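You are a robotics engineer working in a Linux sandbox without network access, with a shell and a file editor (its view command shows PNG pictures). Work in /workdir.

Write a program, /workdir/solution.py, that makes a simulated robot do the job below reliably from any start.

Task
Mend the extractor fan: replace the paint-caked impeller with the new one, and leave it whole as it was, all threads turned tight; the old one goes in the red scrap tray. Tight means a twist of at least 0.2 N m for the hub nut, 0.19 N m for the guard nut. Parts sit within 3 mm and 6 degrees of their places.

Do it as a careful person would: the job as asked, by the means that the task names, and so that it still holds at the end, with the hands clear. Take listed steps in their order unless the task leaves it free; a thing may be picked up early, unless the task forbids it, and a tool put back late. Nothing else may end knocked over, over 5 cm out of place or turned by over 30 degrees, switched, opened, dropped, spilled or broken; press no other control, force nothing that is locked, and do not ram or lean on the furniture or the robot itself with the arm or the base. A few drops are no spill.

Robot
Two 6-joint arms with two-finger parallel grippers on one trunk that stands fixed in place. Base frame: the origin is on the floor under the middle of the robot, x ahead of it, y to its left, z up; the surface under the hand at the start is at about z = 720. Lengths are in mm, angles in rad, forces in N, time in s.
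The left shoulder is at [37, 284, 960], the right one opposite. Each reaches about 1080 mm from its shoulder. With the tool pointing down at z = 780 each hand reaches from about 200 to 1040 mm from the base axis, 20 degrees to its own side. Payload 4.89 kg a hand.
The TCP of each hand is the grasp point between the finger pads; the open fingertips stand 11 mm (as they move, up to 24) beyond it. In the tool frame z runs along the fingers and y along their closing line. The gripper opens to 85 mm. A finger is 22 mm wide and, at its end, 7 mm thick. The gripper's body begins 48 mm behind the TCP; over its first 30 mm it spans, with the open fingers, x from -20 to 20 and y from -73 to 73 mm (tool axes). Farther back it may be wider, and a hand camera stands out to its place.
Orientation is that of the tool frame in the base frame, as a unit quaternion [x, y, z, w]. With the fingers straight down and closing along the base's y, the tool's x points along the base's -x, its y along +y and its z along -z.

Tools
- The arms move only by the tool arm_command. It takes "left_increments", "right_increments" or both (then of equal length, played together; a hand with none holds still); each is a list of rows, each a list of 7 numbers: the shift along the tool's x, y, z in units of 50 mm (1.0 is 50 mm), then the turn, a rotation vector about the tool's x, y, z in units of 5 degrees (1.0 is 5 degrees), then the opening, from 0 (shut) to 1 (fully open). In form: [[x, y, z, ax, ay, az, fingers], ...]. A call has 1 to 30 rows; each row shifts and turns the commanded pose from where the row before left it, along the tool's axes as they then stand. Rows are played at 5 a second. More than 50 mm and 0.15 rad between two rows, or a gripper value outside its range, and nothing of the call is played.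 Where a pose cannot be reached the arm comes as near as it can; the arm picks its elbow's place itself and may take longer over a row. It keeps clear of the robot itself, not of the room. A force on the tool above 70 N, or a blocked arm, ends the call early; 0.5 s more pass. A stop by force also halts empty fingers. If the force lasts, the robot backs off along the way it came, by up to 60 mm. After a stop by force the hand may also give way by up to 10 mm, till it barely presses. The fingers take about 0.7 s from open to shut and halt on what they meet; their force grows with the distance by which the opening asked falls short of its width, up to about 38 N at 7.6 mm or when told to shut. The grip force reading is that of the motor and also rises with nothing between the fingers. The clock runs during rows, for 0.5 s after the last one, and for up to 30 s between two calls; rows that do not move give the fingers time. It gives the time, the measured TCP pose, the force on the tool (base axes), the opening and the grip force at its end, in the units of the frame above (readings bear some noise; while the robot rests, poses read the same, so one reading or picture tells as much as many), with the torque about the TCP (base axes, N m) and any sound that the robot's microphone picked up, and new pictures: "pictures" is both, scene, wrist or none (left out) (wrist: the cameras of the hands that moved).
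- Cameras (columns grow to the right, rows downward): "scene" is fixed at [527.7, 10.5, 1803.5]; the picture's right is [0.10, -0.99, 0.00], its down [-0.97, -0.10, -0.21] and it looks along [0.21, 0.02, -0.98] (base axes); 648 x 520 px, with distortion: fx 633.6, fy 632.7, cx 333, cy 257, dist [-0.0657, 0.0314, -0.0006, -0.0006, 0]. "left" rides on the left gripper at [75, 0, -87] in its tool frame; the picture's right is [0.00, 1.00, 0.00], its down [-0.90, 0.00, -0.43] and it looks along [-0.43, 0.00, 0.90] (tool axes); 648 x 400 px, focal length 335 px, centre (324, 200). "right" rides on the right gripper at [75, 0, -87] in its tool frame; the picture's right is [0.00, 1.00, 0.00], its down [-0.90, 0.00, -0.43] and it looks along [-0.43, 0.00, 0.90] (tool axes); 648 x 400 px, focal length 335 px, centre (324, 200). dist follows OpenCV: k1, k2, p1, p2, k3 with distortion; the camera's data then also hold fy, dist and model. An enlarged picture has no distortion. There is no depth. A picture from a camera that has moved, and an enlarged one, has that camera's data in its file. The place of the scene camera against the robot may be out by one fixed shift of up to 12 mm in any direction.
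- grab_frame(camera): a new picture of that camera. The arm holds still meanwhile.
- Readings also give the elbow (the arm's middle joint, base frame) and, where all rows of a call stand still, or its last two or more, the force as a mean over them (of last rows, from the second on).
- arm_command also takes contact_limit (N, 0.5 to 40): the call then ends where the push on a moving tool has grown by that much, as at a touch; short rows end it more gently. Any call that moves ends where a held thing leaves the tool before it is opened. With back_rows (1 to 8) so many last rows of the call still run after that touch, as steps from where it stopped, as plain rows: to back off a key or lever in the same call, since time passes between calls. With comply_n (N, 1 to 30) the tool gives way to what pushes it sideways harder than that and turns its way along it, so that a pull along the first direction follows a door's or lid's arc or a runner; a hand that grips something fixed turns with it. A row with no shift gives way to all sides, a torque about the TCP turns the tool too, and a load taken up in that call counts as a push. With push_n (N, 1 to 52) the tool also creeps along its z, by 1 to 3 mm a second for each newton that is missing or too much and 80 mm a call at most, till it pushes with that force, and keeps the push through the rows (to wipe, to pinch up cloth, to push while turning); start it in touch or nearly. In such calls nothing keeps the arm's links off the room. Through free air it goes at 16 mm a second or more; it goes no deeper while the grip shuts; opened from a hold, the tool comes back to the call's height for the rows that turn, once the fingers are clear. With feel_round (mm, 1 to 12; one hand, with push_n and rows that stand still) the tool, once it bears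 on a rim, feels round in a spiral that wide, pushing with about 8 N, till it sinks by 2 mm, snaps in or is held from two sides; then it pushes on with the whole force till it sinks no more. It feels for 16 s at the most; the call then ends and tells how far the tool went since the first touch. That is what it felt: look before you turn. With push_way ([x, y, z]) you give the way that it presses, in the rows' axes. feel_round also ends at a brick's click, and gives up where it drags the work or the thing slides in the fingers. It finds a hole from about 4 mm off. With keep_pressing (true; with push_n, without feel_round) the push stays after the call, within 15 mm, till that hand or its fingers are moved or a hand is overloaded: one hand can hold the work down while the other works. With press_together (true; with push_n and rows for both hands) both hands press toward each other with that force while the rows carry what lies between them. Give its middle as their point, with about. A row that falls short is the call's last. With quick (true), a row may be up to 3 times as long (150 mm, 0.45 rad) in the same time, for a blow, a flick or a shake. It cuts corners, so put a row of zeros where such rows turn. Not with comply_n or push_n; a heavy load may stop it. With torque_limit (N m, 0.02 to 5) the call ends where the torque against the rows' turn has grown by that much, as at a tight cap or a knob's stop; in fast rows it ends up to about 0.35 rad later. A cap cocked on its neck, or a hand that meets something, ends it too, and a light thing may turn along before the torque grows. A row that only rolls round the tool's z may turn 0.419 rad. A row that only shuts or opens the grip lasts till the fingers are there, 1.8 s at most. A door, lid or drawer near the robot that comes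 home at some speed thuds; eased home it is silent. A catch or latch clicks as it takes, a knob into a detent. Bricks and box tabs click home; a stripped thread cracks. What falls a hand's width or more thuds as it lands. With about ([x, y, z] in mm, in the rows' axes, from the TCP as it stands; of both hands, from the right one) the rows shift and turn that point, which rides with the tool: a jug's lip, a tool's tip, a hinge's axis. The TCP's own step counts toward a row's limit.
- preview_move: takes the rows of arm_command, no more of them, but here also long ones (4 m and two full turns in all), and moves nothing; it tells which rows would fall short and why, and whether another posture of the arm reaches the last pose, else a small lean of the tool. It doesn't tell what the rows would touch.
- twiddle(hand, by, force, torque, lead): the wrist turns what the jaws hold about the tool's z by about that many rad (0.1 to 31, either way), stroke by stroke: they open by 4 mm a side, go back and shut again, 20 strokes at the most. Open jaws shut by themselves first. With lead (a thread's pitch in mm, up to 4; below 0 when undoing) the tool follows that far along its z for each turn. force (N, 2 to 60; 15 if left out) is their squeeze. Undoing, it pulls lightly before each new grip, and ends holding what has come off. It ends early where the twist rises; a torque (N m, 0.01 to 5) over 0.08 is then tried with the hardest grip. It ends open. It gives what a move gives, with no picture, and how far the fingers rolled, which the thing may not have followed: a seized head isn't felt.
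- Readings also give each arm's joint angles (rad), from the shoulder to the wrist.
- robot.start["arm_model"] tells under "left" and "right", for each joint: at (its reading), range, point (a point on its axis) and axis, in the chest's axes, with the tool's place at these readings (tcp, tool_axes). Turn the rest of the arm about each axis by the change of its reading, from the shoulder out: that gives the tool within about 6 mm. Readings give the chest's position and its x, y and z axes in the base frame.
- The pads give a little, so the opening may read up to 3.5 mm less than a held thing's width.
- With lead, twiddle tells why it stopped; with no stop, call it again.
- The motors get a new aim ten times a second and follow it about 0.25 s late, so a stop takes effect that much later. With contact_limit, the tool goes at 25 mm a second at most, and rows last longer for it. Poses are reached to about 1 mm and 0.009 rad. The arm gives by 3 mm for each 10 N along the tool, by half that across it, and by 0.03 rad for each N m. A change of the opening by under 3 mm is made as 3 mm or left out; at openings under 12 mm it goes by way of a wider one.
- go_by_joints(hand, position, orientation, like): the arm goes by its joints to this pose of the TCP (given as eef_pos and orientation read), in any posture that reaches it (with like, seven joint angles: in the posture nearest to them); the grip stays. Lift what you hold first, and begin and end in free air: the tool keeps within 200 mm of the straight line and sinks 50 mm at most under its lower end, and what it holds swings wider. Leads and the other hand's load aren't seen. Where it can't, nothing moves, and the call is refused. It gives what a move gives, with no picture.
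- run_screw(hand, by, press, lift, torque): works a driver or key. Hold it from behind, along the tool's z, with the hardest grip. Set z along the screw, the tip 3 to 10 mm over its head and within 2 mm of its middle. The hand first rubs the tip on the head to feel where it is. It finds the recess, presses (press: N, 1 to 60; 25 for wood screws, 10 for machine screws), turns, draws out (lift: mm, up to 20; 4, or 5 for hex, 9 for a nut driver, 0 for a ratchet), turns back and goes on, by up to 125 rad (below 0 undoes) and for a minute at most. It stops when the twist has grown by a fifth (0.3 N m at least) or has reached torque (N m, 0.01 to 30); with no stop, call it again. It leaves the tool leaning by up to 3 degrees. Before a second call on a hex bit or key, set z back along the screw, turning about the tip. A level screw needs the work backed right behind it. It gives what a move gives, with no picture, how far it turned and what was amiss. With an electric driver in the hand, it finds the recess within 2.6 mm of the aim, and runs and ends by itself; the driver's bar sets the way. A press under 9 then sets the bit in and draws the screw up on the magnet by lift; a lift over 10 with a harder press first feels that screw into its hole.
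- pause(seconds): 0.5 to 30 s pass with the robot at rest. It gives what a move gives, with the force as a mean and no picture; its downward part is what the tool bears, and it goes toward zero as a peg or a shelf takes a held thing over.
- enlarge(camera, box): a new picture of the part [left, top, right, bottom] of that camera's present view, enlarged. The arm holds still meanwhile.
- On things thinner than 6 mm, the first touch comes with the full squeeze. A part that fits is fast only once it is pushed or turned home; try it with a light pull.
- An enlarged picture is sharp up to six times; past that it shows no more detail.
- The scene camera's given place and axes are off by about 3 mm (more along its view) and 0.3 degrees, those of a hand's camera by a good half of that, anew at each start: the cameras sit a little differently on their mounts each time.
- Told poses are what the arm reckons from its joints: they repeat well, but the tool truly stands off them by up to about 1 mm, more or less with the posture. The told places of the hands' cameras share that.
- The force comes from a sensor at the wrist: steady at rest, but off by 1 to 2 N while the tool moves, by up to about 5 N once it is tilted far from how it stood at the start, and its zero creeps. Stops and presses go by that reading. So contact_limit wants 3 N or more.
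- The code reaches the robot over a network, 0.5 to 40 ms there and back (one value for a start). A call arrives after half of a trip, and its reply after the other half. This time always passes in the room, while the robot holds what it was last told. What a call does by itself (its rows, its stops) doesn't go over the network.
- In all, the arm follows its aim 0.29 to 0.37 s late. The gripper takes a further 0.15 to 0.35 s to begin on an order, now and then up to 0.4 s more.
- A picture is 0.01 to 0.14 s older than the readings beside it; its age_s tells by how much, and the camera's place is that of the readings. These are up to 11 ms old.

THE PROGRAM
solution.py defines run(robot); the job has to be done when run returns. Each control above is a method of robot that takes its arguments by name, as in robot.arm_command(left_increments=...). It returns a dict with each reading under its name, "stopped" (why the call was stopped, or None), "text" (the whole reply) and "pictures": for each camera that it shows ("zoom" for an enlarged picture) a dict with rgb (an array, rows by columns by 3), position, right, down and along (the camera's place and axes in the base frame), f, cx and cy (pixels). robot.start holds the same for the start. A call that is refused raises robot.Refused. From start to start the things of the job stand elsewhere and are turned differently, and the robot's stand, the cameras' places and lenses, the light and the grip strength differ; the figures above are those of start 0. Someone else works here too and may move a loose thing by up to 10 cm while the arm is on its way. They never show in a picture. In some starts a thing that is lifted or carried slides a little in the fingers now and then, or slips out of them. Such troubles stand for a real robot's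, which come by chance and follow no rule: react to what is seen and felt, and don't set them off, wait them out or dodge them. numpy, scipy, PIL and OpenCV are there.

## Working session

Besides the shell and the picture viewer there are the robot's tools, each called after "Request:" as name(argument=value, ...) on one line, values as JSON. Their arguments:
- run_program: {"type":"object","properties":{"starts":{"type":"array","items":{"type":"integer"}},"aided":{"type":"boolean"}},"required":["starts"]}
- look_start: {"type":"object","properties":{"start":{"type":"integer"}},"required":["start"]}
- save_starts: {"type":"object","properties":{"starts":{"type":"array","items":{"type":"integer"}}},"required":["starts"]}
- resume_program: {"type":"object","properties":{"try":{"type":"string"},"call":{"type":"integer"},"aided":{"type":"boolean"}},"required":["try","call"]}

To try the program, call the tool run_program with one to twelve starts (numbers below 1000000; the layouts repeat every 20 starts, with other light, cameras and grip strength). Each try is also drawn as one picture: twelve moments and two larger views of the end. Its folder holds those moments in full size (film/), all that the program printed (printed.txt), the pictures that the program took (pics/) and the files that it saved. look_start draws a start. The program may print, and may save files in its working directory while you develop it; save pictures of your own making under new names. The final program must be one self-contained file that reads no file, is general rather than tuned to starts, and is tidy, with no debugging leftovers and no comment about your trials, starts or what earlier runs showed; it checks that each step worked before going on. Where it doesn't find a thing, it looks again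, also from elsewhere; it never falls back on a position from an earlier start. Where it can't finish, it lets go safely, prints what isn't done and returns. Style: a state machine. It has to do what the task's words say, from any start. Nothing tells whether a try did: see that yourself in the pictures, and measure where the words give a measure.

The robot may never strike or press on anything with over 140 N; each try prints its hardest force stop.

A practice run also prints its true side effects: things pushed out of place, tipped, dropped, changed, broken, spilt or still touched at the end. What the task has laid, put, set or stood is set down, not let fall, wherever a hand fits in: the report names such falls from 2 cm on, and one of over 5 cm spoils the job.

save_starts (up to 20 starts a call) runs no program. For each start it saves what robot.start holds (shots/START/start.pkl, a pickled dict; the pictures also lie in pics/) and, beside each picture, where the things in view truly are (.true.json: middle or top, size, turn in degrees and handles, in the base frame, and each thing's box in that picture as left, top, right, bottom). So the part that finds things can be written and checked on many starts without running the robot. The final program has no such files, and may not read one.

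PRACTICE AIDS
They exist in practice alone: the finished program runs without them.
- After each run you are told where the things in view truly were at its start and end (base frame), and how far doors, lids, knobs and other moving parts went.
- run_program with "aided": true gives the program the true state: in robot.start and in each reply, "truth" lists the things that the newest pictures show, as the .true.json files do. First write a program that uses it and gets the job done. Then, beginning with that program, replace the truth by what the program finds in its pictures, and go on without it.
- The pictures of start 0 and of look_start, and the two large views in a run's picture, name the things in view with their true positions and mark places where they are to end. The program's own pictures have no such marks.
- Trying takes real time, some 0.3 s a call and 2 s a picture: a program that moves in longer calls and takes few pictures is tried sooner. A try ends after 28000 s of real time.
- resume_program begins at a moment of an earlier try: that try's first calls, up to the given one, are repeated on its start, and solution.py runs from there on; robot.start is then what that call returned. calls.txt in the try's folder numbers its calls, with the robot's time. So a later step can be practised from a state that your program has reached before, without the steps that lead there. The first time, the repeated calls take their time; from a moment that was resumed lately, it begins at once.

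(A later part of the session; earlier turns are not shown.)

Request:
run_program(starts=[103,104,105,106,107,108,109,110,111,112,113,114])

```text
start 103: the program ran to its end; ended at 1164 s after 734 calls; force stops 0; side effects: none; picture: runs/038_start103/film.png
truly, at the start (base frame, mm): new impeller middle [647.0, 290.0, 738.0], turned 66.0 degrees; fan guard middle [825.0, -45.0, 811.0], turned -90.0 degrees; hub nut middle [825.0, -45.0, 788.0], turned -90.0 degrees; guard nut middle [825.0, 41.0, 813.0], turned -90.0 degrees; guard nut middle [825.0, -131.0, 813.0], turned -90.0 degrees; paint-caked impeller middle [825.0, -48.0, 768.0], turned -90.0 degrees; fan scrap top [903.0, 301.0, 732.0], turned -90.0 degrees; red scrap tray middle [903.0, 301.0, 743.0], turned -90.0 degrees; fan housing middle [825.0, -45.0, 770.0], turned -90.0 degrees
truly, at the end (base frame, mm): new impeller middle [827.0, -43.0, 768.0], turned 54.0 degrees; fan guard middle [825.0, -45.0, 811.0], turned -90.0 degrees; hub nut middle [825.0, -45.0, 788.0], turned -173.0 degrees; guard nut middle [825.0, 41.0, 813.0], turned -172.0 degrees; guard nut middle [825.0, -131.0, 813.0], turned -180.0 degrees; paint-caked impeller middle [906.0, 298.0, 744.0], turned -82.0 degrees; fan scrap top [903.0, 301.0, 732.0], turned -90.0 degrees
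While trying to put the old impeller in the scrap tray: the old impeller slipped out of the fingers.
The hub nut is tightened to 0.35 N m.
The first guard nut is tightened to 0.38 N m.
The second guard nut is tightened to 0.36 N m.
The fan is mended.

start 104: the program ran to its end; ended at 1166 s after 728 calls; force stops 0; side effects: none; picture: runs/038_start104/film.png
truly, at the start (base frame, mm): new impeller middle [632.0, 289.0, 740.0], turned -125.0 degrees; fan guard middle [775.0, -145.0, 811.0], turned -90.0 degrees; hub nut middle [775.0, -145.0, 788.0], turned -90.0 degrees; guard nut middle [775.0, -59.0, 813.0], turned -90.0 degrees; guard nut middle [775.0, -231.0, 813.0], turned -90.0 degrees; paint-caked impeller middle [775.0, -148.0, 768.0], turned -90.0 degrees; fan scrap top [853.0, 201.0, 732.0], turned -90.0 degrees; red scrap tray middle [853.0, 201.0, 743.0], turned -90.0 degrees; fan housing middle [775.0, -145.0, 770.0], turned -90.0 degrees; extractor fan board middle [775.0, -145.0, 724.0], turned -90.0 degrees
truly, at the end (base frame, mm): new impeller middle [775.0, -148.0, 768.0], turned -90.0 degrees; fan guard middle [775.0, -145.0, 811.0], turned -90.0 degrees; guard nut middle [775.0, -59.0, 813.0], turned -174.0 degrees; guard nut middle [775.0, -231.0, 813.0], turned 169.0 degrees; paint-caked impeller middle [855.0, 198.0, 744.0], turned -89.0 degrees; fan scrap top [853.0, 201.0, 732.0], turned -90.0 degrees; red scrap tray middle [853.0, 201.0, 743.0], turned -90.0 degrees
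The hub nut is tightened to 0.44 N m.
While trying to tighten the first guard nut: the fingers did not get round the first guard nut.
The first guard nut is tightened to 0.35 N m.
The second guard nut is tightened to 0.39 N m.
The fan is mended.

start 105: the program ran to its end; ended at 1190 s after 722 calls; force stops 0; side effects: none; picture: runs/038_start105/film.png
truly, at the start (base frame, mm): new impeller middle [630.0, 143.0, 740.0], turned 158.0 degrees; fan guard middle [775.0, -145.0, 811.0], turned -90.0 degrees; hub nut middle [775.0, -145.0, 788.0], turned -90.0 degrees; guard nut middle [775.0, -59.0, 813.0], turned -90.0 degrees; guard nut middle [775.0, -231.0, 813.0], turned -90.0 degrees; paint-caked impeller middle [775.0, -148.0, 768.0], turned -90.0 degrees; fan scrap top [853.0, 201.0, 732.0], turned -90.0 degrees; fan housing middle [775.0, -145.0, 770.0], turned -90.0 degrees; extractor fan board middle [775.0, -145.0, 724.0], turned -90.0 degrees
truly, at the end (base frame, mm): new impeller middle [773.0, -142.0, 768.0], turned 126.0 degrees; fan guard middle [774.0, -145.0, 811.0], turned -90.0 degrees; hub nut middle [775.0, -145.0, 788.0], turned -175.0 degrees; guard nut middle [775.0, -59.0, 813.0], turned -177.0 degrees; guard nut middle [774.0, -231.0, 813.0], turned 170.0 degrees; paint-caked impeller middle [853.0, 197.0, 744.0], turned -89.0 degrees; fan scrap top [853.0, 201.0, 732.0], turned -90.0 degrees; red scrap tray middle [853.0, 201.0, 743.0], turned -90.0 degrees
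While trying to tighten the hub nut: the fingers did not get round the hub nut.
The hub nut is tightened to 0.35 N m.
The first guard nut is tightened to 0.35 N m.
The second guard nut is tightened to 0.41 N m.
The fan is mended.

start 106: the program ran to its end; ended at 1127 s after 692 calls; force stops 0; side effects: none; picture: runs/038_start106/film.png
truly, at the start (base frame, mm): new impeller middle [639.0, 203.0, 740.0], turned 12.0 degrees; fan guard middle [775.0, -145.0, 811.0], turned -90.0 degrees; hub nut middle [775.0, -145.0, 788.0], turned -90.0 degrees; guard nut middle [775.0, -59.0, 813.0], turned -90.0 degrees; guard nut middle [775.0, -231.0, 813.0], turned -90.0 degrees; paint-caked impeller middle [775.0, -148.0, 768.0], turned -90.0 degrees; fan scrap top [853.0, 201.0, 732.0], turned -90.0 degrees; fan housing middle [775.0, -145.0, 770.0], turned -90.0 degrees; extractor fan board middle [775.0, -145.0, 724.0], turned -90.0 degrees
truly, at the end (base frame, mm): new impeller middle [778.0, -146.0, 768.0], turned -18.0 degrees; fan guard middle [775.0, -145.0, 811.0], turned -90.0 degrees; hub nut middle [775.0, -145.0, 788.0], turned -179.0 degrees; guard nut middle [775.0, -59.0, 813.0], turned 171.0 degrees; guard nut middle [775.0, -231.0, 813.0], turned 159.0 degrees; paint-caked impeller middle [854.0, 198.0, 744.0], turned -90.0 degrees; fan scrap top [853.0, 201.0, 732.0], turned -90.0 degrees; red scrap tray middle [853.0, 201.0, 743.0], turned -90.0 degrees
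The hub nut is tightened to 0.36 N m.
The first guard nut is tightened to 0.35 N m.
The second guard nut is tightened to 0.35 N m.
The fan is mended.

start 107: the program ran to its end; ended at 1077 s after 696 calls; force stops 0; side effects: none; picture: runs/038_start107/film.png
truly, at the start (base frame, mm): new impeller middle [685.0, 230.0, 734.0], turned -98.0 degrees; fan guard middle [875.0, -145.0, 811.0], turned -90.0 degrees; hub nut middle [875.0, -145.0, 788.0], turned -90.0 degrees; guard nut middle [875.0, -59.0, 813.0], turned -90.0 degrees; guard nut middle [875.0, -231.0, 813.0], turned -90.0 degrees; paint-caked impeller middle [875.0, -148.0, 768.0], turned -90.0 degrees; fan scrap top [919.0, 84.0, 732.0], turned 46.0 degrees; fan housing middle [875.0, -145.0, 770.0], turned -90.0 degrees; extractor fan board middle [875.0, -145.0, 724.0], turned -90.0 degrees
truly, at the end (base frame, mm): new impeller middle [874.0, -148.0, 768.0], turned -90.0 degrees; fan guard middle [874.0, -145.0, 811.0], turned -90.0 degrees; hub nut middle [875.0, -145.0, 788.0], turned -178.0 degrees; guard nut middle [875.0, -59.0, 813.0], turned 178.0 degrees; guard nut middle [874.0, -231.0, 813.0], turned 170.0 degrees; paint-caked impeller middle [919.0, 80.0, 744.0], turned -89.0 degrees; fan scrap top [919.0, 84.0, 732.0], turned 46.0 degrees
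The hub nut is tightened to 0.33 N m.
The first guard nut is tightened to 0.33 N m.
The second guard nut is tightened to 0.34 N m.
The fan is mended.

start 108: the program ran to its end; ended at 1061 s after 682 calls; force stops 0; side effects: none; picture: runs/038_start108/film.png
truly, at the start (base frame, mm): new impeller middle [719.0, 132.0, 740.0], turned -103.0 degrees; fan guard middle [825.0, -95.0, 811.0], turned -90.0 degrees; hub nut middle [825.0, -95.0, 788.0], turned -90.0 degrees; guard nut middle [825.0, -9.0, 813.0], turned -90.0 degrees; guard nut middle [825.0, -181.0, 813.0], turned -90.0 degrees; paint-caked impeller middle [825.0, -98.0, 768.0], turned -90.0 degrees; fan scrap top [903.0, 251.0, 732.0], turned -90.0 degrees; red scrap tray middle [903.0, 251.0, 743.0], turned -90.0 degrees; fan housing middle [825.0, -95.0, 770.0], turned -90.0 degrees
truly, at the end (base frame, mm): new impeller middle [825.0, -98.0, 768.0], turned -90.0 degrees; fan guard middle [825.0, -94.0, 811.0], turned -90.0 degrees; hub nut middle [825.0, -95.0, 788.0], turned -170.0 degrees; guard nut middle [726.0, -128.0, 736.0], turned 125.0 degrees; guard nut middle [554.0, -465.0, 728.0], turned 135.0 degrees; paint-caked impeller middle [904.0, 248.0, 744.0], turned -90.0 degrees; fan scrap top [903.0, 251.0, 732.0], turned -90.0 degrees
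The hub nut is tightened to 0.36 N m.
While trying to tighten the first guard nut: the first guard nut slipped out of the fingers.
While trying to tighten the first guard nut: the fingers missed the first guard nut.
While trying to tighten the first guard nut: the fingers missed the first guard nut.
While trying to tighten the first guard nut: the fingers did not get round the first guard nut.
While trying to tighten the first guard nut: the fingers missed the first guard nut.
While trying to tighten the first guard nut: the fingers missed the first guard nut.
While trying to tighten the first guard nut: the fingers did not get round the first guard nut.
While trying to tighten the first guard nut: the fingers did not get round the first guard nut.
While trying to tighten the first guard nut: the fingers missed the first guard nut.
While trying to tighten the first guard nut: the fingers missed the first guard nut.
Not done: tighten the first guard nut, tighten the second guard nut.

start 109: the program ran to its end; ended at 1121 s after 713 calls; force stops 0; side effects: none; picture: runs/038_start109/film.png
truly, at the start (base frame, mm): new impeller middle [589.0, 271.0, 737.0], turned -140.0 degrees; fan guard middle [775.0, -95.0, 811.0], turned -90.0 degrees; hub nut middle [775.0, -95.0, 788.0], turned -90.0 degrees; guard nut middle [775.0, -9.0, 813.0], turned -90.0 degrees; guard nut middle [775.0, -181.0, 813.0], turned -90.0 degrees; paint-caked impeller middle [775.0, -98.0, 768.0], turned -90.0 degrees; fan scrap top [853.0, 251.0, 732.0], turned -90.0 degrees; red scrap tray middle [853.0, 251.0, 743.0], turned -90.0 degrees; fan housing middle [775.0, -95.0, 770.0], turned -90.0 degrees; extractor fan board middle [775.0, -95.0, 724.0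], turned -90.0 degrees
truly, at the end (base frame, mm): new impeller middle [771.0, -96.0, 768.0], turned -162.0 degrees; fan guard middle [775.0, -95.0, 811.0], turned -90.0 degrees; guard nut middle [775.0, -9.0, 813.0], turned -172.0 degrees; guard nut middle [775.0, -181.0, 813.0], turned 174.0 degrees; paint-caked impeller middle [854.0, 248.0, 744.0], turned -90.0 degrees; fan scrap top [853.0, 251.0, 732.0], turned -90.0 degrees; red scrap tray middle [853.0, 251.0, 743.0], turned -90.0 degrees
The hub nut is tightened to 0.43 N m.
The first guard nut is tightened to 0.35 N m.
The second guard nut is tightened to 0.37 N m.
The fan is mended.

start 110: the program ran to its end; ended at 1176 s after 729 calls; force stops 0; side effects: none; picture: runs/038_start110/film.png
truly, at the start (base frame, mm): new impeller middle [599.0, 243.0, 738.0], turned -130.0 degrees; fan guard middle [775.0, -145.0, 811.0], turned -90.0 degrees; hub nut middle [775.0, -145.0, 788.0], turned -90.0 degrees; guard nut middle [775.0, -59.0, 813.0], turned -90.0 degrees; guard nut middle [775.0, -231.0, 813.0], turned -90.0 degrees; paint-caked impeller middle [775.0, -148.0, 768.0], turned -90.0 degrees; fan scrap top [853.0, 201.0, 732.0], turned -90.0 degrees; red scrap tray middle [853.0, 201.0, 743.0], turned -90.0 degrees; fan housing middle [775.0, -145.0, 770.0], turned -90.0 degrees; extractor fan board middle [775.0, -145.0, 724.0], turned -90.0 degrees
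truly, at the end (base frame, mm): new impeller middle [775.0, -148.0, 768.0], turned -90.0 degrees; fan guard middle [775.0, -145.0, 811.0], turned -90.0 degrees; guard nut middle [775.0, -59.0, 813.0], turned -180.0 degrees; guard nut middle [775.0, -231.0, 813.0], turned 173.0 degrees; paint-caked impeller middle [853.0, 197.0, 744.0], turned -89.0 degrees; fan scrap top [853.0, 201.0, 732.0], turned -90.0 degrees; red scrap tray middle [853.0, 201.0, 743.0], turned -90.0 degrees
While trying to put the old impeller in the scrap tray: the fingers did not get round the old impeller.
The hub nut is tightened to 0.41 N m.
The first guard nut is tightened to 0.39 N m.
The second guard nut is tightened to 0.39 N m.
The fan is mended.

start 111: the program ran to its end; ended at 1097 s after 701 calls; force stops 0; side effects: none; picture: runs/038_start111/film.png
truly, at the start (base frame, mm): new impeller middle [614.0, 248.0, 740.0], turned -117.0 degrees; fan guard middle [775.0, -95.0, 811.0], turned -90.0 degrees; hub nut middle [775.0, -95.0, 788.0], turned -90.0 degrees; guard nut middle [775.0, -9.0, 813.0], turned -90.0 degrees; guard nut middle [775.0, -181.0, 813.0], turned -90.0 degrees; paint-caked impeller middle [775.0, -98.0, 768.0], turned -90.0 degrees; fan scrap top [853.0, 251.0, 732.0], turned -90.0 degrees; red scrap tray middle [853.0, 251.0, 743.0], turned -90.0 degrees; fan housing middle [775.0, -95.0, 770.0], turned -90.0 degrees; extractor fan board middle [775.0, -95.0, 724.0], turned -90.0 degrees
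truly, at the end (base frame, mm): new impeller middle [775.0, -99.0, 768.0], turned -90.0 degrees; fan guard middle [775.0, -95.0, 811.0], turned -90.0 degrees; guard nut middle [775.0, -9.0, 813.0], turned -170.0 degrees; guard nut middle [775.0, -181.0, 813.0], turned 177.0 degrees; paint-caked impeller middle [853.0, 248.0, 744.0], turned -90.0 degrees; fan scrap top [853.0, 251.0, 732.0], turned -90.0 degrees; red scrap tray middle [853.0, 251.0, 743.0], turned -90.0 degrees
The hub nut is tightened to 0.38 N m.
The first guard nut is tightened to 0.37 N m.
The second guard nut is tightened to 0.34 N m.
The fan is mended.

start 112: the program ran to its end; ended at 1138 s after 700 calls; force stops 0; side effects: none; picture: runs/038_start112/film.png
truly, at the start (base frame, mm): new impeller middle [729.0, 241.0, 739.0], turned 10.0 degrees; fan guard middle [825.0, -195.0, 811.0], turned -90.0 degrees; hub nut middle [825.0, -195.0, 788.0], turned -90.0 degrees; guard nut middle [825.0, -109.0, 813.0], turned -90.0 degrees; guard nut middle [825.0, -281.0, 813.0], turned -90.0 degrees; paint-caked impeller middle [825.0, -198.0, 768.0], turned -90.0 degrees; fan scrap top [903.0, 151.0, 732.0], turned -90.0 degrees; fan housing middle [825.0, -195.0, 770.0], turned -90.0 degrees; extractor fan board middle [825.0, -195.0, 724.0], turned -90.0 degrees
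truly, at the end (base frame, mm): new impeller middle [828.0, -196.0, 768.0], turned -18.0 degrees; fan guard middle [825.0, -195.0, 811.0], turned -90.0 degrees; hub nut middle [825.0, -195.0, 788.0], turned 175.0 degrees; guard nut middle [825.0, -109.0, 813.0], turned 178.0 degrees; guard nut middle [825.0, -281.0, 813.0], turned 156.0 degrees; paint-caked impeller middle [902.0, 147.0, 744.0], turned -90.0 degrees; fan scrap top [903.0, 151.0, 732.0], turned -90.0 degrees
The hub nut is tightened to 0.41 N m.
The first guard nut is tightened to 0.38 N m.
The second guard nut is tightened to 0.35 N m.
The fan is mended.

start 113: the program ran to its end; ended at 1166 s after 734 calls; force stops 0; side effects: none; picture: runs/038_start113/film.png
truly, at the start (base frame, mm): new impeller middle [689.0, 272.0, 740.0], turned -13.0 degrees; fan guard middle [825.0, -145.0, 811.0], turned -90.0 degrees; hub nut middle [825.0, -145.0, 788.0], turned -90.0 degrees; guard nut middle [825.0, -59.0, 813.0], turned -90.0 degrees; guard nut middle [825.0, -231.0, 813.0], turned -90.0 degrees; paint-caked impeller middle [825.0, -148.0, 768.0], turned -90.0 degrees; fan scrap top [903.0, 201.0, 732.0], turned -90.0 degrees; fan housing middle [825.0, -145.0, 770.0], turned -90.0 degrees; extractor fan board middle [825.0, -145.0, 724.0], turned -90.0 degrees; leaflet middle [1132.0, -251.0, 853.0], turned -85.0 degrees
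truly, at the end (base frame, mm): new impeller middle [828.0, -146.0, 768.0], turned -18.0 degrees; fan guard middle [825.0, -145.0, 811.0], turned -90.0 degrees; hub nut middle [825.0, -145.0, 788.0], turned 171.0 degrees; guard nut middle [825.0, -59.0, 813.0], turned 116.0 degrees; guard nut middle [825.0, -231.0, 813.0], turned -155.0 degrees; paint-caked impeller middle [905.0, 198.0, 744.0], turned -78.0 degrees; fan scrap top [903.0, 201.0, 732.0], turned -90.0 degrees
The hub nut is tightened to 0.34 N m.
While trying to tighten the first guard nut: the first guard nut slid in the fingers.
The first guard nut is tightened to 0.38 N m.
The second guard nut is tightened to 0.34 N m.
The fan is mended.

start 114: the program ran to its end; ended at 1144 s after 697 calls; force stops 0; side effects: none; picture: runs/038_start114/film.png
truly, at the start (base frame, mm): new impeller middle [646.0, 202.0, 738.0], turned -51.0 degrees; fan guard middle [825.0, -95.0, 811.0], turned -90.0 degrees; hub nut middle [825.0, -95.0, 788.0], turned -90.0 degrees; guard nut middle [825.0, -9.0, 813.0], turned -90.0 degrees; guard nut middle [825.0, -181.0, 813.0], turned -90.0 degrees; paint-caked impeller middle [825.0, -98.0, 768.0], turned -90.0 degrees; fan scrap top [903.0, 251.0, 732.0], turned -90.0 degrees; red scrap tray middle [903.0, 251.0, 743.0], turned -90.0 degrees; fan housing middle [825.0, -95.0, 770.0], turned -90.0 degrees; extractor fan board middle [825.0, -95.0, 724.0], turned -90.0 degrees
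truly, at the end (base frame, mm): new impeller middle [828.0, -97.0, 768.0], turned -18.0 degrees; fan guard middle [825.0, -95.0, 811.0], turned -90.0 degrees; hub nut middle [825.0, -95.0, 788.0], turned -175.0 degrees; guard nut middle [825.0, -9.0, 813.0], turned 179.0 degrees; guard nut middle [825.0, -181.0, 813.0], turned 173.0 degrees; paint-caked impeller middle [903.0, 247.0, 744.0], turned -89.0 degrees; fan scrap top [903.0, 251.0, 732.0], turned -90.0 degrees
The hub nut is tightened to 0.43 N m.
The first guard nut is tightened to 0.46 N m.
The second guard nut is tightened to 0.41 N m.
The fan is mended.
```

```bash
cd /workdir && grep -n "STATE\|SETBACK" runs/038_start108/log.txt | tail -30 && awk '/STATE tighten the first guard nut/{c++} c>=1 && c<=3' runs/038_start108/log.txt | cut -c1-230 | head -120
```

```text
54:== STATE take off the first guard nut call 44 real 68
125:== STATE take off the second guard nut call 118 real 261
194:== STATE take off the guard call 190 real 425
212:== STATE take off the hub nut call 211 real 456
282:== STATE take off the old impeller call 284 real 582
300:== STATE put the old impeller in the scrap tray call 305 real 605
338:== STATE fetch the new impeller call 338 real 635
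353:== STATE put on the new impeller call 355 real 652
384:== STATE tighten the hub nut call 392 real 690
471:== STATE put on the guard call 479 real 814
500:== STATE tighten the first guard nut call 514 real 852
526:!! SETBACK tighten the first guard nut : Setback('the first guard nut slipped out of the fingers')
529:== STATE tighten the first guard nut call 540 real 882
547:!! SETBACK tighten the first guard nut : Setback('the fingers missed the first guard nut')
550:== STATE tighten the first guard nut call 556 real 902
568:!! SETBACK tighten the first guard nut : Setback('the fingers missed the first guard nut')
571:== STATE tighten the first guard nut call 572 real 920
588:!! SETBACK tighten the first guard nut : Setback('the fingers did not get round the first guard nut')
591:== STATE tighten the first guard nut call 587 real 941
609:!! SETBACK tighten the first guard nut : Setback('the fingers missed the first guard nut')
612:== STATE tighten the first guard nut call 603 real 960
630:!! SETBACK tighten the first guard nut : Setback('the fingers missed the first guard nut')
633:== STATE tighten the first guard nut call 619 real 976
650:!! SETBACK tighten the first guard nut : Setback('the fingers did not get round the first guard nut')
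653:== STATE tighten the first guard nut call 634 real 995
670:!! SETBACK tighten the first guard nut : Setback('the fingers did not get round the first guard nut')
673:== STATE tighten the first guard nut call 649 real 1015
691:!! SETBACK tighten the first guard nut : Setback('the fingers missed the first guard nut')
694:== STATE tighten the first guard nut call 665 real 1039
712:!! SETBACK tighten the first guard nut : Setback('the fingers missed the first guard nut')
== STATE tighten the first guard nut call 514 real 852
  #515 r travel<visit_housing       t=838.6 n3 [824.4 -95.2 891.7] e [-0.2 -0.2 -0.6] [-0.1 -0.2 -0. ] F [-0.6, -0.8, -0.4] Tz 0.0 gap 59.6 j6 14 
      fit follow_housing<visit_housing BASE_PLATE v [76] [824.34 -95.47 727.29   0.   -90.  ] d [-0.22 -0.5  -0.  ] stray 0.56 share 0.98
  #518 r open<measure               t=841.1 n1 [824.5 -95.2 891.7] e [0.1 0.  0. ] [-0.  0. -0.] F [-1.0, -0.6, -0.4] Tz 0.0 gap 45.6 j6 14 
  #519 r travel<measure             t=844.8 n15 [ 553.7 -334.   805.5] e [-0.8  0.7  0.3] [ 0.1 -0.1 -0.1] F [0.2, 0.6, -0.8] Tz 0.01 gap 45.6 j6 -85 
  #522 r measure<pick               t=848.5 n10 [ 553.8 -335.   805.5] e [-0.7 -0.3  0.3] [ 0.   0.4 -0.2] F [0.2, 0.2, -0.5] Tz 0.01 gap 45.6 j6 -5 
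      search GUARD_NUT[0] v 77 near [ 554.61 -335.2   720.2 ] best [ 554.61 -335.2   720.2     0.    138.28] [0.83 0.27 0.18 0.17] 0.0s
      search GUARD_NUT[0] v 78 near [ 554.61 -335.2   720.2 ] best [ 554.01 -335.2   720.2     0.    138.28] [0.79 0.24 0.18 0.18] 0.0s
      fit identify<measure GUARD_NUT[0] v [77, 78] [ 554.25 -334.81  719.73    1.68  138.3 ] d [-0.26  0.26  0.18] stray 0.46 share 0.79
      search GUARD_NUT[1] v 77 near [ 554.61 -335.2   720.2 ] best [ 554.61 -334.6   720.2     0.    138.28] [0.47 0.16 0.15 0.12] 0.0s
      search GUARD_NUT[1] v 78 near [ 554.61 -335.2   720.2 ] best [ 554.01 -335.2   720.2     0.    138.28] [0.44 0.15 0.13 0.13] 0.0s
      fit identify<measure GUARD_NUT[1] v [77, 78] [ 555.94 -330.81  720.55   17.29  138.89] d [1.64 4.15 0.24] stray 4.47 share 0.50
      search GUARD_NUT[2] v 77 near [ 554.61 -335.2   720.2 ] best [ 554.61 -335.2   720.2     0.    -90.18] [0.61 0.3  0.25 0.22] 0.1s
      search GUARD_NUT[2] v 78 near [ 554.61 -335.2   720.2 ] best [ 553.24 -335.89  720.2     0.    179.82] [0.62 0.28 0.25 0.24] 0.1s
      fit identify<measure GUARD_NUT[2] v [77, 78] [ 554.35 -335.74  717.78    1.82 -179.03] d [ 0.22 -0.28 -1.83] stray 2.28 share 0.64
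  #525 r grip<pick                  t=853.3 n14 [ 554.1 -334.9  749.9] e [-0.   0.4  0.2] [ 0.2  0.5 -0.1] F [0.5, 0.0, -0.1] Tz 0.03 gap 45.6 j6 -6 
      fit grip<pick GUARD_NUT[0] v [79] [ 554.19 -335.19  719.68    0.07  138.3 ] d [ 0.06  0.07 -0.05] stray 0.12 share 0.97
  #528 r open<shut_on               t=855.8 n1 [ 553.  -335.3  750.3] e [-1.1  0.   0.6] [ 0.2  0.5 -0.1] F [0.3, 0.4, -0.2] Tz 0.01 gap 26.0 j6 -6 
  #529 r open<regrip                t=857.3 n1 [ 554.1 -335.1  750.2] e [ 1.1  0.2 -0.1] [-0. -0.  0.] F [-0.1, 0.4, -0.5] Tz 0.01 gap 38.8 j6 -6 
  #530 r regrip<grip                t=858.2 n1 [ 553.5 -335.2  749.1] e [ 0.5  0.1 -0.6] [-0.1 -0.2 -0. ] F [-0.5, -0.2, -0.3] Tz 0.01 gap 38.8 j6 -6 
  #531 r regrip<grip                t=859.7 n4 [ 553.4 -335.4  749.2] e [ 0.4 -0.1 -0.5] [-0.2 -0.1 -0. ] F [-0.2, 0.0, 0.2] Tz 0.02 gap 38.8 j6 -96 
  #532 r open<shut_on               t=861.1 n1 [ 553.4 -335.4  749.2] e [ 0.4 -0.1 -0.5] [-0.2 -0.1 -0. ] F [0.1, -0.1, 0.2] Tz 0.01 gap 26.0 j6 -96 
      fit grip<pick GUARD_NUT[0] v [80] [ 553.75 -335.26  719.7     0.06    0.  ] d [ 0.75  0.04 -0.03] stray 0.76 share 1.00
  #535 r is_fast<unscrew            t=864.7 n9 [ 553.2 -335.4  757.5] e [-0.2  0.   0.3] [-0. -0.  0.] F [-0.1, 0.4, -0.2] Tz 0.01 gap 26.0 j6 -96 
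  #536 r lift<bring_to_seat         t=865.8 n2 [ 553.3 -335.2  766.5] e [-0.1  0.2 -0.3] [-0. -0.  0.] F [0.6, 0.2, -0.8] Tz 0.01 gap 26.0 j6 -96 
  #538 r travel<bring_to_seat       t=870.5 n19 [761.  -83.7 860.9] e [-63.3 -75.    1.1] [ 0.1 -0.1 20.7] F [0.0, -0.8, -0.5] Tz 0.01 gap 0.0 j6 -5 
!! SETBACK tighten the first guard nut : Setback('the first guard nut slipped out of the fingers')
  #539 r open<release               t=871.9 n1 [761.  -83.6 860.9] e [-0.1  0.   0.3] [ 0.2 -0.2 -0.1] F [0.2, -0.6, -0.4] Tz 0.01 gap 44.8 j6 -5 
  #540 r release<recover            t=873.7 n1 [760.8 -83.7 889.5] e [-0.4 -0.1 -1.1] [ 0.2 -0.2 -0.1] F [-0.1, -0.6, -0.5] Tz 0.0 gap 44.8 j6 -5 
== STATE tighten the first guard nut call 540 real 882
  #541 r travel<visit_housing       t=876.3 n5 [824.5 -95.1 892.3] e [-0.1 -0.1  0. ] [-0.   0.   0.2] F [0.3, 0.5, -0.4] Tz 0.01 gap 44.8 j6 14 
      fit follow_housing<visit_housing BASE_PLATE v [81] [824.63 -94.65 727.29   0.   -90.01] d [ 0.07  0.32 -0.  ] stray 0.35 share 1.00
  #544 r open<measure               t=878.2 n1 [824.5 -95.1 892.3] e [0. 0. 0.] [ 0.  0. -0.] F [-0.2, 0.7, -0.8] Tz 0.01 gap 44.8 j6 14 
  #545 r travel<measure             t=881.3 n12 [762.3 -83.2 915.8] e [ 0.9  0.8 -0.3] [ 0.3 -0.1 -0.4] F [0.7, 0.2, -0.4] Tz 0.02 gap 44.8 j6 -64 
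  #548 r measure<pick               t=885.0 n10 [761.  -83.9 916.3] e [-0.4  0.1  0.2] [-0.1 -0.1  0.3] F [0.1, 0.2, -0.5] Tz 0.01 gap 44.8 j6 15 
      search GUARD_NUT[0] v 82 near [761.4 -83.8 831.1] best [772.8  -94.6  831.1    0.   -68.99] [0.27 0.22 0.21 0.17] 0.0s
      search GUARD_NUT[0] v 83 near [761.4 -83.8 831.1] best [764.4  -80.8  831.1    0.   -68.99] [0.34 0.32 0.31 0.31] 0.0s
      fit identify<measure GUARD_NUT[0] v [82, 83] [776.83 -80.68 802.36   3.01 -69.  ] d [-1.62  0.15  1.7 ] stray 2.36 share 0.77
      search GUARD_NUT[1] v 82 near [761.4 -83.8 831.1] best [757.2  -72.4  831.1    0.   -68.99] [0.21 0.2  0.18 0.13] 0.0s
      search GUARD_NUT[1] v 83 near [761.4 -83.8 831.1] best [749.4  -82.   831.1    0.   -68.99] [0.19 0.17 0.16 0.15] 0.0s
      fit identify<measure GUARD_NUT[1] v [82, 83] [753.02 -80.44 836.73   5.53 -68.97] d [ 0.48 -1.34  0.8 ] stray 1.64 share 0.48
      search GUARD_NUT[2] v 82 near [761.4 -83.8 831.1] best [772.4  -93.42 831.1    0.   -13.6 ] [0.46 0.44 0.4  0.39] 0.1s
      search GUARD_NUT[2] v 83 near [761.4 -83.8 831.1] best [773.77 -81.06 831.1    0.   173.32] [0.43 0.37 0.35 0.3 ] 0.1s
      fit identify<measure GUARD_NUT[2] v [82, 83] [777.51 -83.38 818.62   2.21 166.63] d [-0.02  0.46  1.09] stray 2.40 share 0.73
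  #551 r grip<pick                  t=890.7 n18 [776.2 -84.  849.1] e [-0.7 -0.5  0.5] [-0.6  0.2  0.2] F [-1.0, 0.5, -0.4] Tz 0.02 gap 44.8 j6 15 
      fit grip<pick GUARD_NUT[2] v [84] [777.32 -82.97 818.59   0.03 165.24] d [ 0.42  0.49 -0.02] stray 0.92 share 0.79
  #554 r open<shut_on               t=893.9 n1 [776.1 -84.  848.6] e [-0.8 -0.5  0. ] [-0.6  0.2  0.2] F [-0.5, 0.0, -0.3] Tz 0.02 gap 0.0 j6 15 
!! SETBACK tighten the first guard nut : Setback('the fingers missed the first guard nut')
  #555 r open<release               t=895.4 n1 [776.1 -84.  848.6] e [0. 0. 0.] [-0. -0. -0.] F [-0.7, 0.2, -0.3] Tz 0.02 gap 45.2 j6 15 
  #556 r release<recover            t=896.2 n1 [776.3 -83.8 879. ] e [ 0.1 -0.1  0.4] [ 0.  -0.1  0. ] F [0.2, 0.6, -1.0] Tz 0.0 gap 45.2 j6 15 
== STATE tighten the first guard nut call 556 real 902
  #557 r travel<visit_housing       t=897.7 n4 [824.5 -95.4 892.4] e [-0.1 -0.4  0.1] [ 0.  -0.1 -0.2] F [-0.2, 0.5, -0.3] Tz 0.0 gap 45.2 j6 14 
      fit follow_housing<visit_housing BASE_PLATE v [85] [824.24 -95.23 727.29   0.   -89.94] d [-0.32 -0.26 -0.  ] stray 0.52 share 0.82
  #560 r open<measure               t=899.6 n1 [824.4 -95.3 892.5] e [-0.1  0.1  0.1] [0. 0. 0.] F [-0.4, 0.6, -0.4] Tz 0.0 gap 45.2 j6 14 
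  #561 r travel<measure             t=902.9 n13 [776.8 -83.1 904.2] e [-0.1  0.4  0.6] [ 0.4 -0.1  0. ] F [0.6, 0.5, -0.5] Tz 0.01 gap 45.2 j6 -65 
  #564 r measure<pick               t=906.8 n11 [777.4 -83.3 903.4] e [ 0.5  0.2 -0.2] [0.  0.2 0.2] F [0.0, -0.2, -0.6] Tz 0.01 gap 45.2 j6 15 
      search GUARD_NUT[0] v 86 near [776.9  -83.46 818.61] best [782.9  -94.26 818.61   0.   166.63] [0.33 0.32 0.27 0.25] 0.0s
      search GUARD_NUT[0] v 87 near [776.9  -83.46 818.61] best [786.5  -81.66 818.61   0.   166.63] [0.36 0.28 0.28 0.27] 0.0s
      fit identify<measure GUARD_NUT[0] v [86, 87] [786.44 -85.71 810.3    5.61 166.64] d [-1.31 -0.46  2.36] stray 2.73 share 0.71
      search GUARD_NUT[1] v 86 near [776.9  -83.46 818.61] best [781.7  -91.86 818.61   0.   166.63] [0.21 0.19 0.18 0.16] 0.0s
      search GUARD_NUT[1] v 87 near [776.9  -83.46 818.61] best [785.9  -72.66 818.61   0.   166.63] [0.28 0.23 0.2  0.19] 0.0s
      fit identify<measure GUARD_NUT[1] v [86, 87] [788.43 -76.4  801.8    4.59 166.71] d [-0.07  1.06 -0.05] stray 1.06 share 0.75
      search GUARD_NUT[2] v 86 near [776.9  -83.46 818.61] best [782.4  -95.83 818.61   0.   -13.37] [0.51 0.5  0.5  0.47] 0.1s
      search GUARD_NUT[2] v 87 near [776.9  -83.46 818.61] best [ 785.15  -80.71  818.61    0.   -179.53] [0.42 0.41 0.4  0.31] 0.1s
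      fit identify<measure GUARD_NUT[2] v [86, 87] [ 787.53  -85.69  804.19    4.27 -176.96] d [-0.5  -1.03  0.38] stray 1.55 share 0.71
  #567 r grip<pick                  t=912.5 n18 [788.5 -85.3 833.8] e [ 0.3 -0.6 -0.3] [-0.   0.2  0.3] F [0.4, 0.5, -0.6] Tz 0.02 gap 45.2 j6 15 
      fit grip<pick GUARD_NUT[2] v [88] [ 788.09  -84.46  804.17    0.03 -174.49] d [-0.12  0.25  0.03] stray 0.84 share 0.70
  #570 r open<shut_on               t=915.0 n1 [788.4 -85.1 833.5] e [ 0.2 -0.4 -0.6] [-0.   0.2  0.3] F [-0.2, 0.1, -0.5] Tz 0.03 gap 0.0 j6 15 
!! SETBACK tighten the first guard nut : Setback('the fingers missed the first guard nut')
  #571 r open<release               t=916.7 n1 [788.4 -85.1 833.5] e [0. 0. 0.] [-0.  0.  0.] F [-0.1, 0.4, -0.5] Tz 0.02 gap 45.6 j6 15 
  #572 r release<recover            t=917.6 n1 [788.5 -85.3 863.7] e [-0.  -0.2  0.2] [0. 0. 0.] F [0.2, -0.1, -1.0] Tz 0.0 gap 45.6 j6 15 
```

View /workdir/runs/038_start108/film.png

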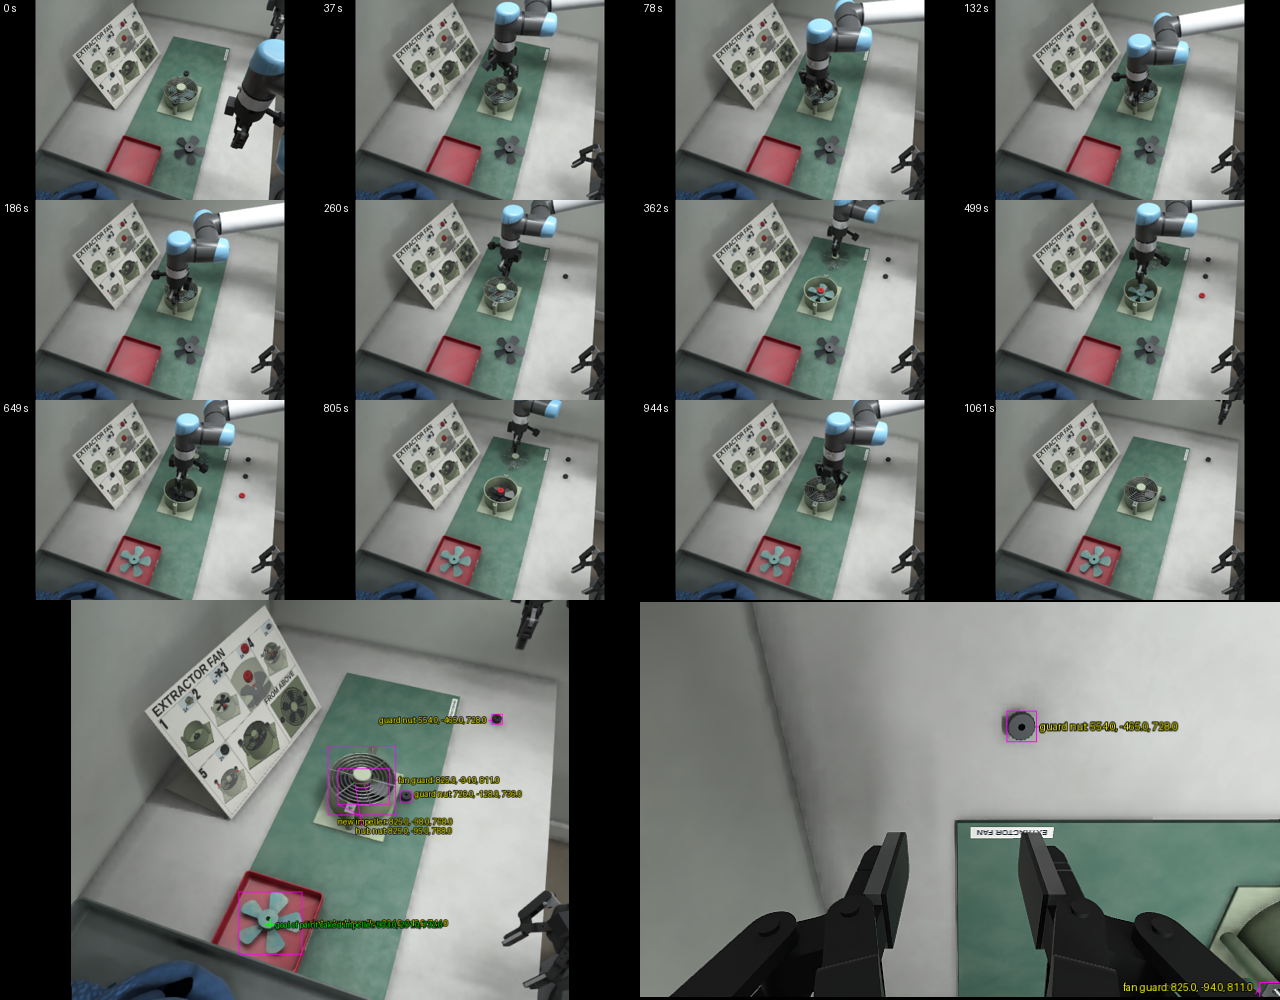

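```bash
cd /workdir && grep -B1 "SETBACK.*slipped" runs/*/log.txt | grep -v "^--" | cut -c1-210; python3 - <<'E'
import cv2, numpy as np
ims=[cv2.resize(cv2.imread('runs/038_start108/v/%03d.png'%n),(648,400)) for n in (81,82,83,84)]
cv2.imwrite('/tmp/m.png',np.vstack([np.hstack(ims[:2]),np.hstack(ims[2:])]))
E
cat /tmp/mk_resume.py; cat vt.py | head -60
```

```text
runs/022_start41/log.txt-            T guard nut1 (715.0, -246.0, 736.0, 169.0, 0)
runs/022_start41/log.txt:!! SETBACK take off the second guard nut : Setback('the second guard nut slipped out of the fingers')
runs/022_start41/log.txt-            T hub nut (557.0, -106.0, 728.0, -70.0, 0)
runs/022_start41/log.txt:!! SETBACK take off the hub nut : Setback('the hub nut slipped out of the fingers')
runs/022_start41/log.txt-            T new impeller (560.0, 17.0, 732.0, -168.0, 0)
runs/022_start41/log.txt:!! SETBACK put on the new impeller : Setback('the new impeller slipped out of the fingers')
runs/022_start41/log.txt-            T hub nut (616.0, -175.0, 728.0, -93.0, 0)
runs/022_start41/log.txt:!! SETBACK tighten the hub nut : Setback('the hub nut slipped out of the fingers')
runs/022_start41/log.txt-            T hub nut (703.0, -125.0, 736.0, -164.0, 0)
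runs/022_start41/log.txt:!! SETBACK tighten the hub nut : Setback('the hub nut slipped out of the fingers')
runs/022_start42/log.txt-            T hub nut (606.0, -200.0, 728.0, 84.0, 0)
runs/022_start42/log.txt:!! SETBACK take off the hub nut : Setback('the hub nut slipped out of the fingers')
runs/022_start42/log.txt-            T paint-caked impeller (633.0, -28.0, 734.0, -115.0, 5)
runs/022_start42/log.txt:!! SETBACK take off the old impeller : Setback('the old impeller slipped out of the fingers')
runs/022_start42/log.txt-            T hub nut (728.0, -134.0, 736.0, 4.0, 0)
runs/022_start42/log.txt:!! SETBACK tighten the hub nut : Setback('the hub nut slipped out of the fingers')
runs/022_start45/log.txt-            T paint-caked impeller (584.0, -26.0, 734.0, -89.0, 5)
runs/022_start45/log.txt:!! SETBACK put the old impeller in the scrap tray : Setback('the old impeller slipped out of the fingers')
runs/022_start49/log.txt-            T hub nut (436.0, -138.0, 728.0, 87.0, 0)
runs/022_start49/log.txt:!! SETBACK take off the hub nut : Setback('the hub nut slipped out of the fingers')
runs/022_start49/log.txt-            T hub nut (546.0, -149.0, 728.0, 90.0, 180)
runs/022_start49/log.txt:!! SETBACK tighten the hub nut : Setback('the hub nut slipped out of the fingers')
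runs/022_start54/log.txt-            T new impeller (611.0, -46.0, 734.0, -59.0, 5)
runs/022_start54/log.txt:!! SETBACK put on the new impeller : Setback('the new impeller slipped out of the fingers')
runs/024_start49/log.txt-            T guard nut0 (661.0, -252.0, 736.0, 80.0, 0)
runs/024_start49/log.txt:!! SETBACK tighten the hub nut : Setback('the first guard nut slipped out of the fingers')
runs/026_start49/log.txt-            T guard nut0 (515.0, -312.0, 728.0, 173.0, 180)
runs/026_start49/log.txt:!! SETBACK tighten the hub nut : Setback('the first guard nut slipped out of the fingers')
runs/027_start56/log.txt-            T new impeller (672.0, 135.0, 740.0, -17.0, 0)
runs/027_start56/log.txt:!! SETBACK fetch the new impeller : Setback('the new impeller slipped out of the fingers')
runs/027_start57/log.txt-            T guard nut1 (636.0, -477.0, 728.0, 1.0, 0)
runs/027_start57/log.txt:!! SETBACK tighten the second guard nut : Setback('the second guard nut slipped out of the fingers')
runs/027_start57/log.txt-            T guard nut1 (728.0, -378.0, 736.0, -41.0, 0)
runs/027_start57/log.txt:!! SETBACK tighten the second guard nut : Setback('the second guard nut slipped out of the fingers')
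runs/027_start58/log.txt-            T new impeller (566.0, -96.0, 734.0, 103.0, 5)
runs/027_start58/log.txt:!! SETBACK put on the new impeller : Setback('the new impeller slipped out of the fingers')
runs/027_start59/log.txt-  #303 r lift<put_aside             t=520.3 n16 [ 774.1 -145.2  836.3] e [ -0.6  -0.1 -31.3] [ 0.  0. -0.] F [-0.3, 0.2, -0.3] Tz -0.02 gap 0.0 j6 11 
runs/027_start59/log.txt:!! SETBACK take off the old impeller : Setback('the old impeller slipped out of the fingers')
runs/027_start62/log.txt-            T guard nut0 (614.0, -263.0, 728.0, 96.0, 0)
runs/027_start62/log.txt:!! SETBACK tighten the first guard nut : Setback('the first guard nut slipped out of the fingers')
runs/027_start66/log.txt-            T new impeller (619.0, 147.0, 740.0, 21.0, 0)
runs/027_start66/log.txt:!! SETBACK fetch the new impeller : Setback('the new impeller slipped out of the fingers')
runs/030_start81/log.txt-            T hub nut (621.0, -127.0, 728.0, 112.0, 0)
runs/030_start81/log.txt:!! SETBACK take off the hub nut : Setback('the hub nut slipped out of the fingers')
runs/030_start81/log.txt-            T hub nut (586.0, -142.0, 728.0, 64.0, 0)
runs/030_start81/log.txt:!! SETBACK take off the hub nut : Setback('the hub nut slipped out of the fingers')
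runs/030_start89/log.txt-            T fan guard (774.0, -365.0, 737.0, -85.0, 0)
runs/030_start89/log.txt:!! SETBACK put on the guard : Setback('the guard slipped out of the fingers')
runs/030_start90/log.txt-            T fan guard (777.0, -395.0, 737.0, -90.0, 0)
runs/030_start90/log.txt:!! SETBACK put on the guard : Setback('the guard slipped out of the fingers')
runs/036_start213/log.txt-            T fan guard (824.0, -390.0, 737.0, -90.0, 0)
runs/036_start213/log.txt:!! SETBACK take off the guard : Setback('the guard slipped out of the fingers')
runs/036_start228/log.txt-            T guard nut1 (722.0, -291.0, 736.0, 175.0, 0)
runs/036_start228/log.txt:!! SETBACK take off the second guard nut : Setback('the second guard nut slipped out of the fingers')
runs/036_start228/log.txt-            T guard nut1 (590.0, -432.0, 728.0, 62.0, 0)
runs/036_start228/log.txt:!! SETBACK tighten the second guard nut : Setback('the second guard nut slipped out of the fingers')
runs/036_start243/log.txt-            T hub nut (597.0, -129.0, 728.0, 146.0, 0)
runs/036_start243/log.txt:!! SETBACK tighten the hub nut : Setback('the hub nut slipped out of the fingers')
runs/036_start243/log.txt-            T hub nut (730.0, -107.0, 736.0, 37.0, 180)
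runs/036_start243/log.txt:!! SETBACK tighten the hub nut : Setback('the hub nut slipped out of the fingers')
runs/036_start262/log.txt-            T hub nut (628.0, -176.0, 728.0, -162.0, 0)
runs/036_start262/log.txt:!! SETBACK take off the hub nut : Setback('the hub nut slipped out of the fingers')
runs/036_start289/log.txt-            T guard nut0 (565.0, -262.0, 728.0, 123.0, 0)
runs/036_start289/log.txt:!! SETBACK take off the first guard nut : Setback('the first guard nut slipped out of the fingers')
runs/037_start101/log.txt-  #302 r lift<put_aside             t=507.3 n15 [824.4 -44.2 861.6] e [-0.1  0.1 -6.2] [ 0.1 -0.1 -0. ] F [-0.3, -0.2, 0.2] Tz -0.03 gap 0.0 j6 17 
runs/037_start101/log.txt:!! SETBACK take off the old impeller : Setback('the old impeller slipped out of the fingers')
runs/037_start91/log.txt-            T guard nut1 (507.0, -469.0, 728.0, 116.0, 0)
runs/037_start91/log.txt:!! SETBACK take off the second guard nut : Setback('the second guard nut slipped out of the fingers')
runs/037_start91/log.txt-            T paint-caked impeller (627.0, -59.0, 740.0, -89.0, 0)
runs/037_start91/log.txt:!! SETBACK take off the old impeller : Setback('the old impeller slipped out of the fingers')
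runs/037_start92/log.txt-            T hub nut (603.0, -299.0, 728.0, 112.0, 0)
runs/037_start92/log.txt:!! SETBACK take off the hub nut : Setback('the hub nut slipped out of the fingers')
runs/037_start96/log.txt-            T guard nut1 (686.0, -381.0, 736.0, 123.0, 0)
runs/037_start96/log.txt:!! SETBACK take off the second guard nut : Setback('the second guard nut slipped out of the fingers')
runs/037_start97/log.txt-            T fan guard (826.0, -441.0, 737.0, -90.0, 0)
runs/037_start97/log.txt:!! SETBACK take off the guard : Setback('the guard slipped out of the fingers')
runs/037_start97/log.txt-            T new impeller (587.0, -141.0, 732.0, 158.0, 0)
runs/037_start97/log.txt:!! SETBACK put on the new impeller : Setback('the new impeller slipped out of the fingers')
runs/037_start97/log.txt-            T guard nut0 (649.0, -370.0, 732.0, -118.0, 90)
runs/037_start97/log.txt:!! SETBACK tighten the first guard nut : Setback('the first guard nut slipped out of the fingers')
runs/037_start98/log.txt-            T new impeller (589.0, 226.0, 734.0, 97.0, 5)
runs/037_start98/log.txt:!! SETBACK fetch the new impeller : Setback('the new impeller slipped out of the fingers')
runs/038_start103/log.txt-  #327 l travel<scrap_old_impeller  t=558.6 n18 [683.2 116.  776.5] e [-213.1 -179.   -31.8] [-0.1  0.1 -0.4] F [-0.8, 0.7, 0.9] Tz -0.14 gap 0.0 j6 -126 
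runs/038_start103/log.txt:!! SETBACK put the old impeller in the scrap tray : Setback('the old impeller slipped out of the fingers')
runs/038_start108/log.txt-  #538 r travel<bring_to_seat       t=870.5 n19 [761.  -83.7 860.9] e [-63.3 -75.    1.1] [ 0.1 -0.1 20.7] F [0.0, -0.8, -0.5] Tz 0.01 gap 0.0 j6 -5 
runs/038_start108/log.txt:!! SETBACK tighten the first guard nut : Setback('the first guard nut slipped out of the fingers')
import pickle,sys,numpy as np
run,call=sys.argv[1],int(sys.argv[2])
d=pickle.load(open('/workdir/runs/%s/v/state_%04d.pkl'%(run,call),'rb'))
if run.startswith('022'):
    M=pickle.load(open('/tmp/mounts.pkl','rb'))[int(run[9:])]
    d['arms']=[(a[0],M[i].tolist(),a[2]) for i,a in enumerate(d['arms'])]
    d['parts']=[(M[2].tolist() if i==0 else p[0],None,p[2],0) for i,p in enumerate(d['parts'])]
print('RESUME = %r'%d)
if len(sys.argv)>3: print('LAST = %r'%sys.argv[3])
import pickle,glob,time,os
for f in ('a_geometry','b_shapes','c_vision'): exec(open(f'/workdir/src/{f}.py').read())
np.set_printoptions(suppress=True,precision=2,linewidth=200)
def load(n,mount=None):
    p=pickle.load(open(n+'.pkl','rb')); p['rgb']=cv2.imread(n+'.png')[:,:,::-1].copy()
    if mount is None: mount=p['mount'] if 'mount' in p else p['trim']@inv(p['tool'])@told_camera(p)
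    v=View(p,p['tool'],p['gap'],mount); v.name=n; v.mount=mount; v.gap=p['gap']
    return v
def fits(run):
    out=[]; f=open(run+'/fits.pkl','rb')
    while True:
        try: out.append(pickle.load(f))
        except EOFError: return out
def draw(v,items,k=1):
    im=v.rgb[:,:,::-1].copy(); im[v.open<.5]+=(40,0,40); im=np.clip(im,0,255).astype('u1'); im=cv2.resize(im,None,fx=k,fy=k,interpolation=cv2.INTER_CUBIC)
    for sh,pose in items:
        e=sh.edges[sh.shown_to(place(inv(pose)@v.camera))]
        for u in v.project(apply(pose,e[:,:3])): cv2.circle(im,tuple(((u+.5)*k-.5).round().astype(int).tolist()),1,(0,255,255),-1)
    cv2.putText(im,v.name[-18:],(5,16),0,.5,(255,255,0),1)
    return im
def mont(ims,cols,out,k=1):
    ims=list(ims)
    while len(ims)%cols: ims.append(np.zeros_like(ims[0]))
    m=np.vstack([np.hstack(ims[i:i+cols]) for i in range(0,len(ims),cols)])
    cv2.imwrite(out,cv2.resize(m,None,fx=k,fy=k,interpolation=cv2.INTER_AREA) if k!=1 else m)
def six(P): return np.r_[place(P),tilt(P),heading(P)]
```

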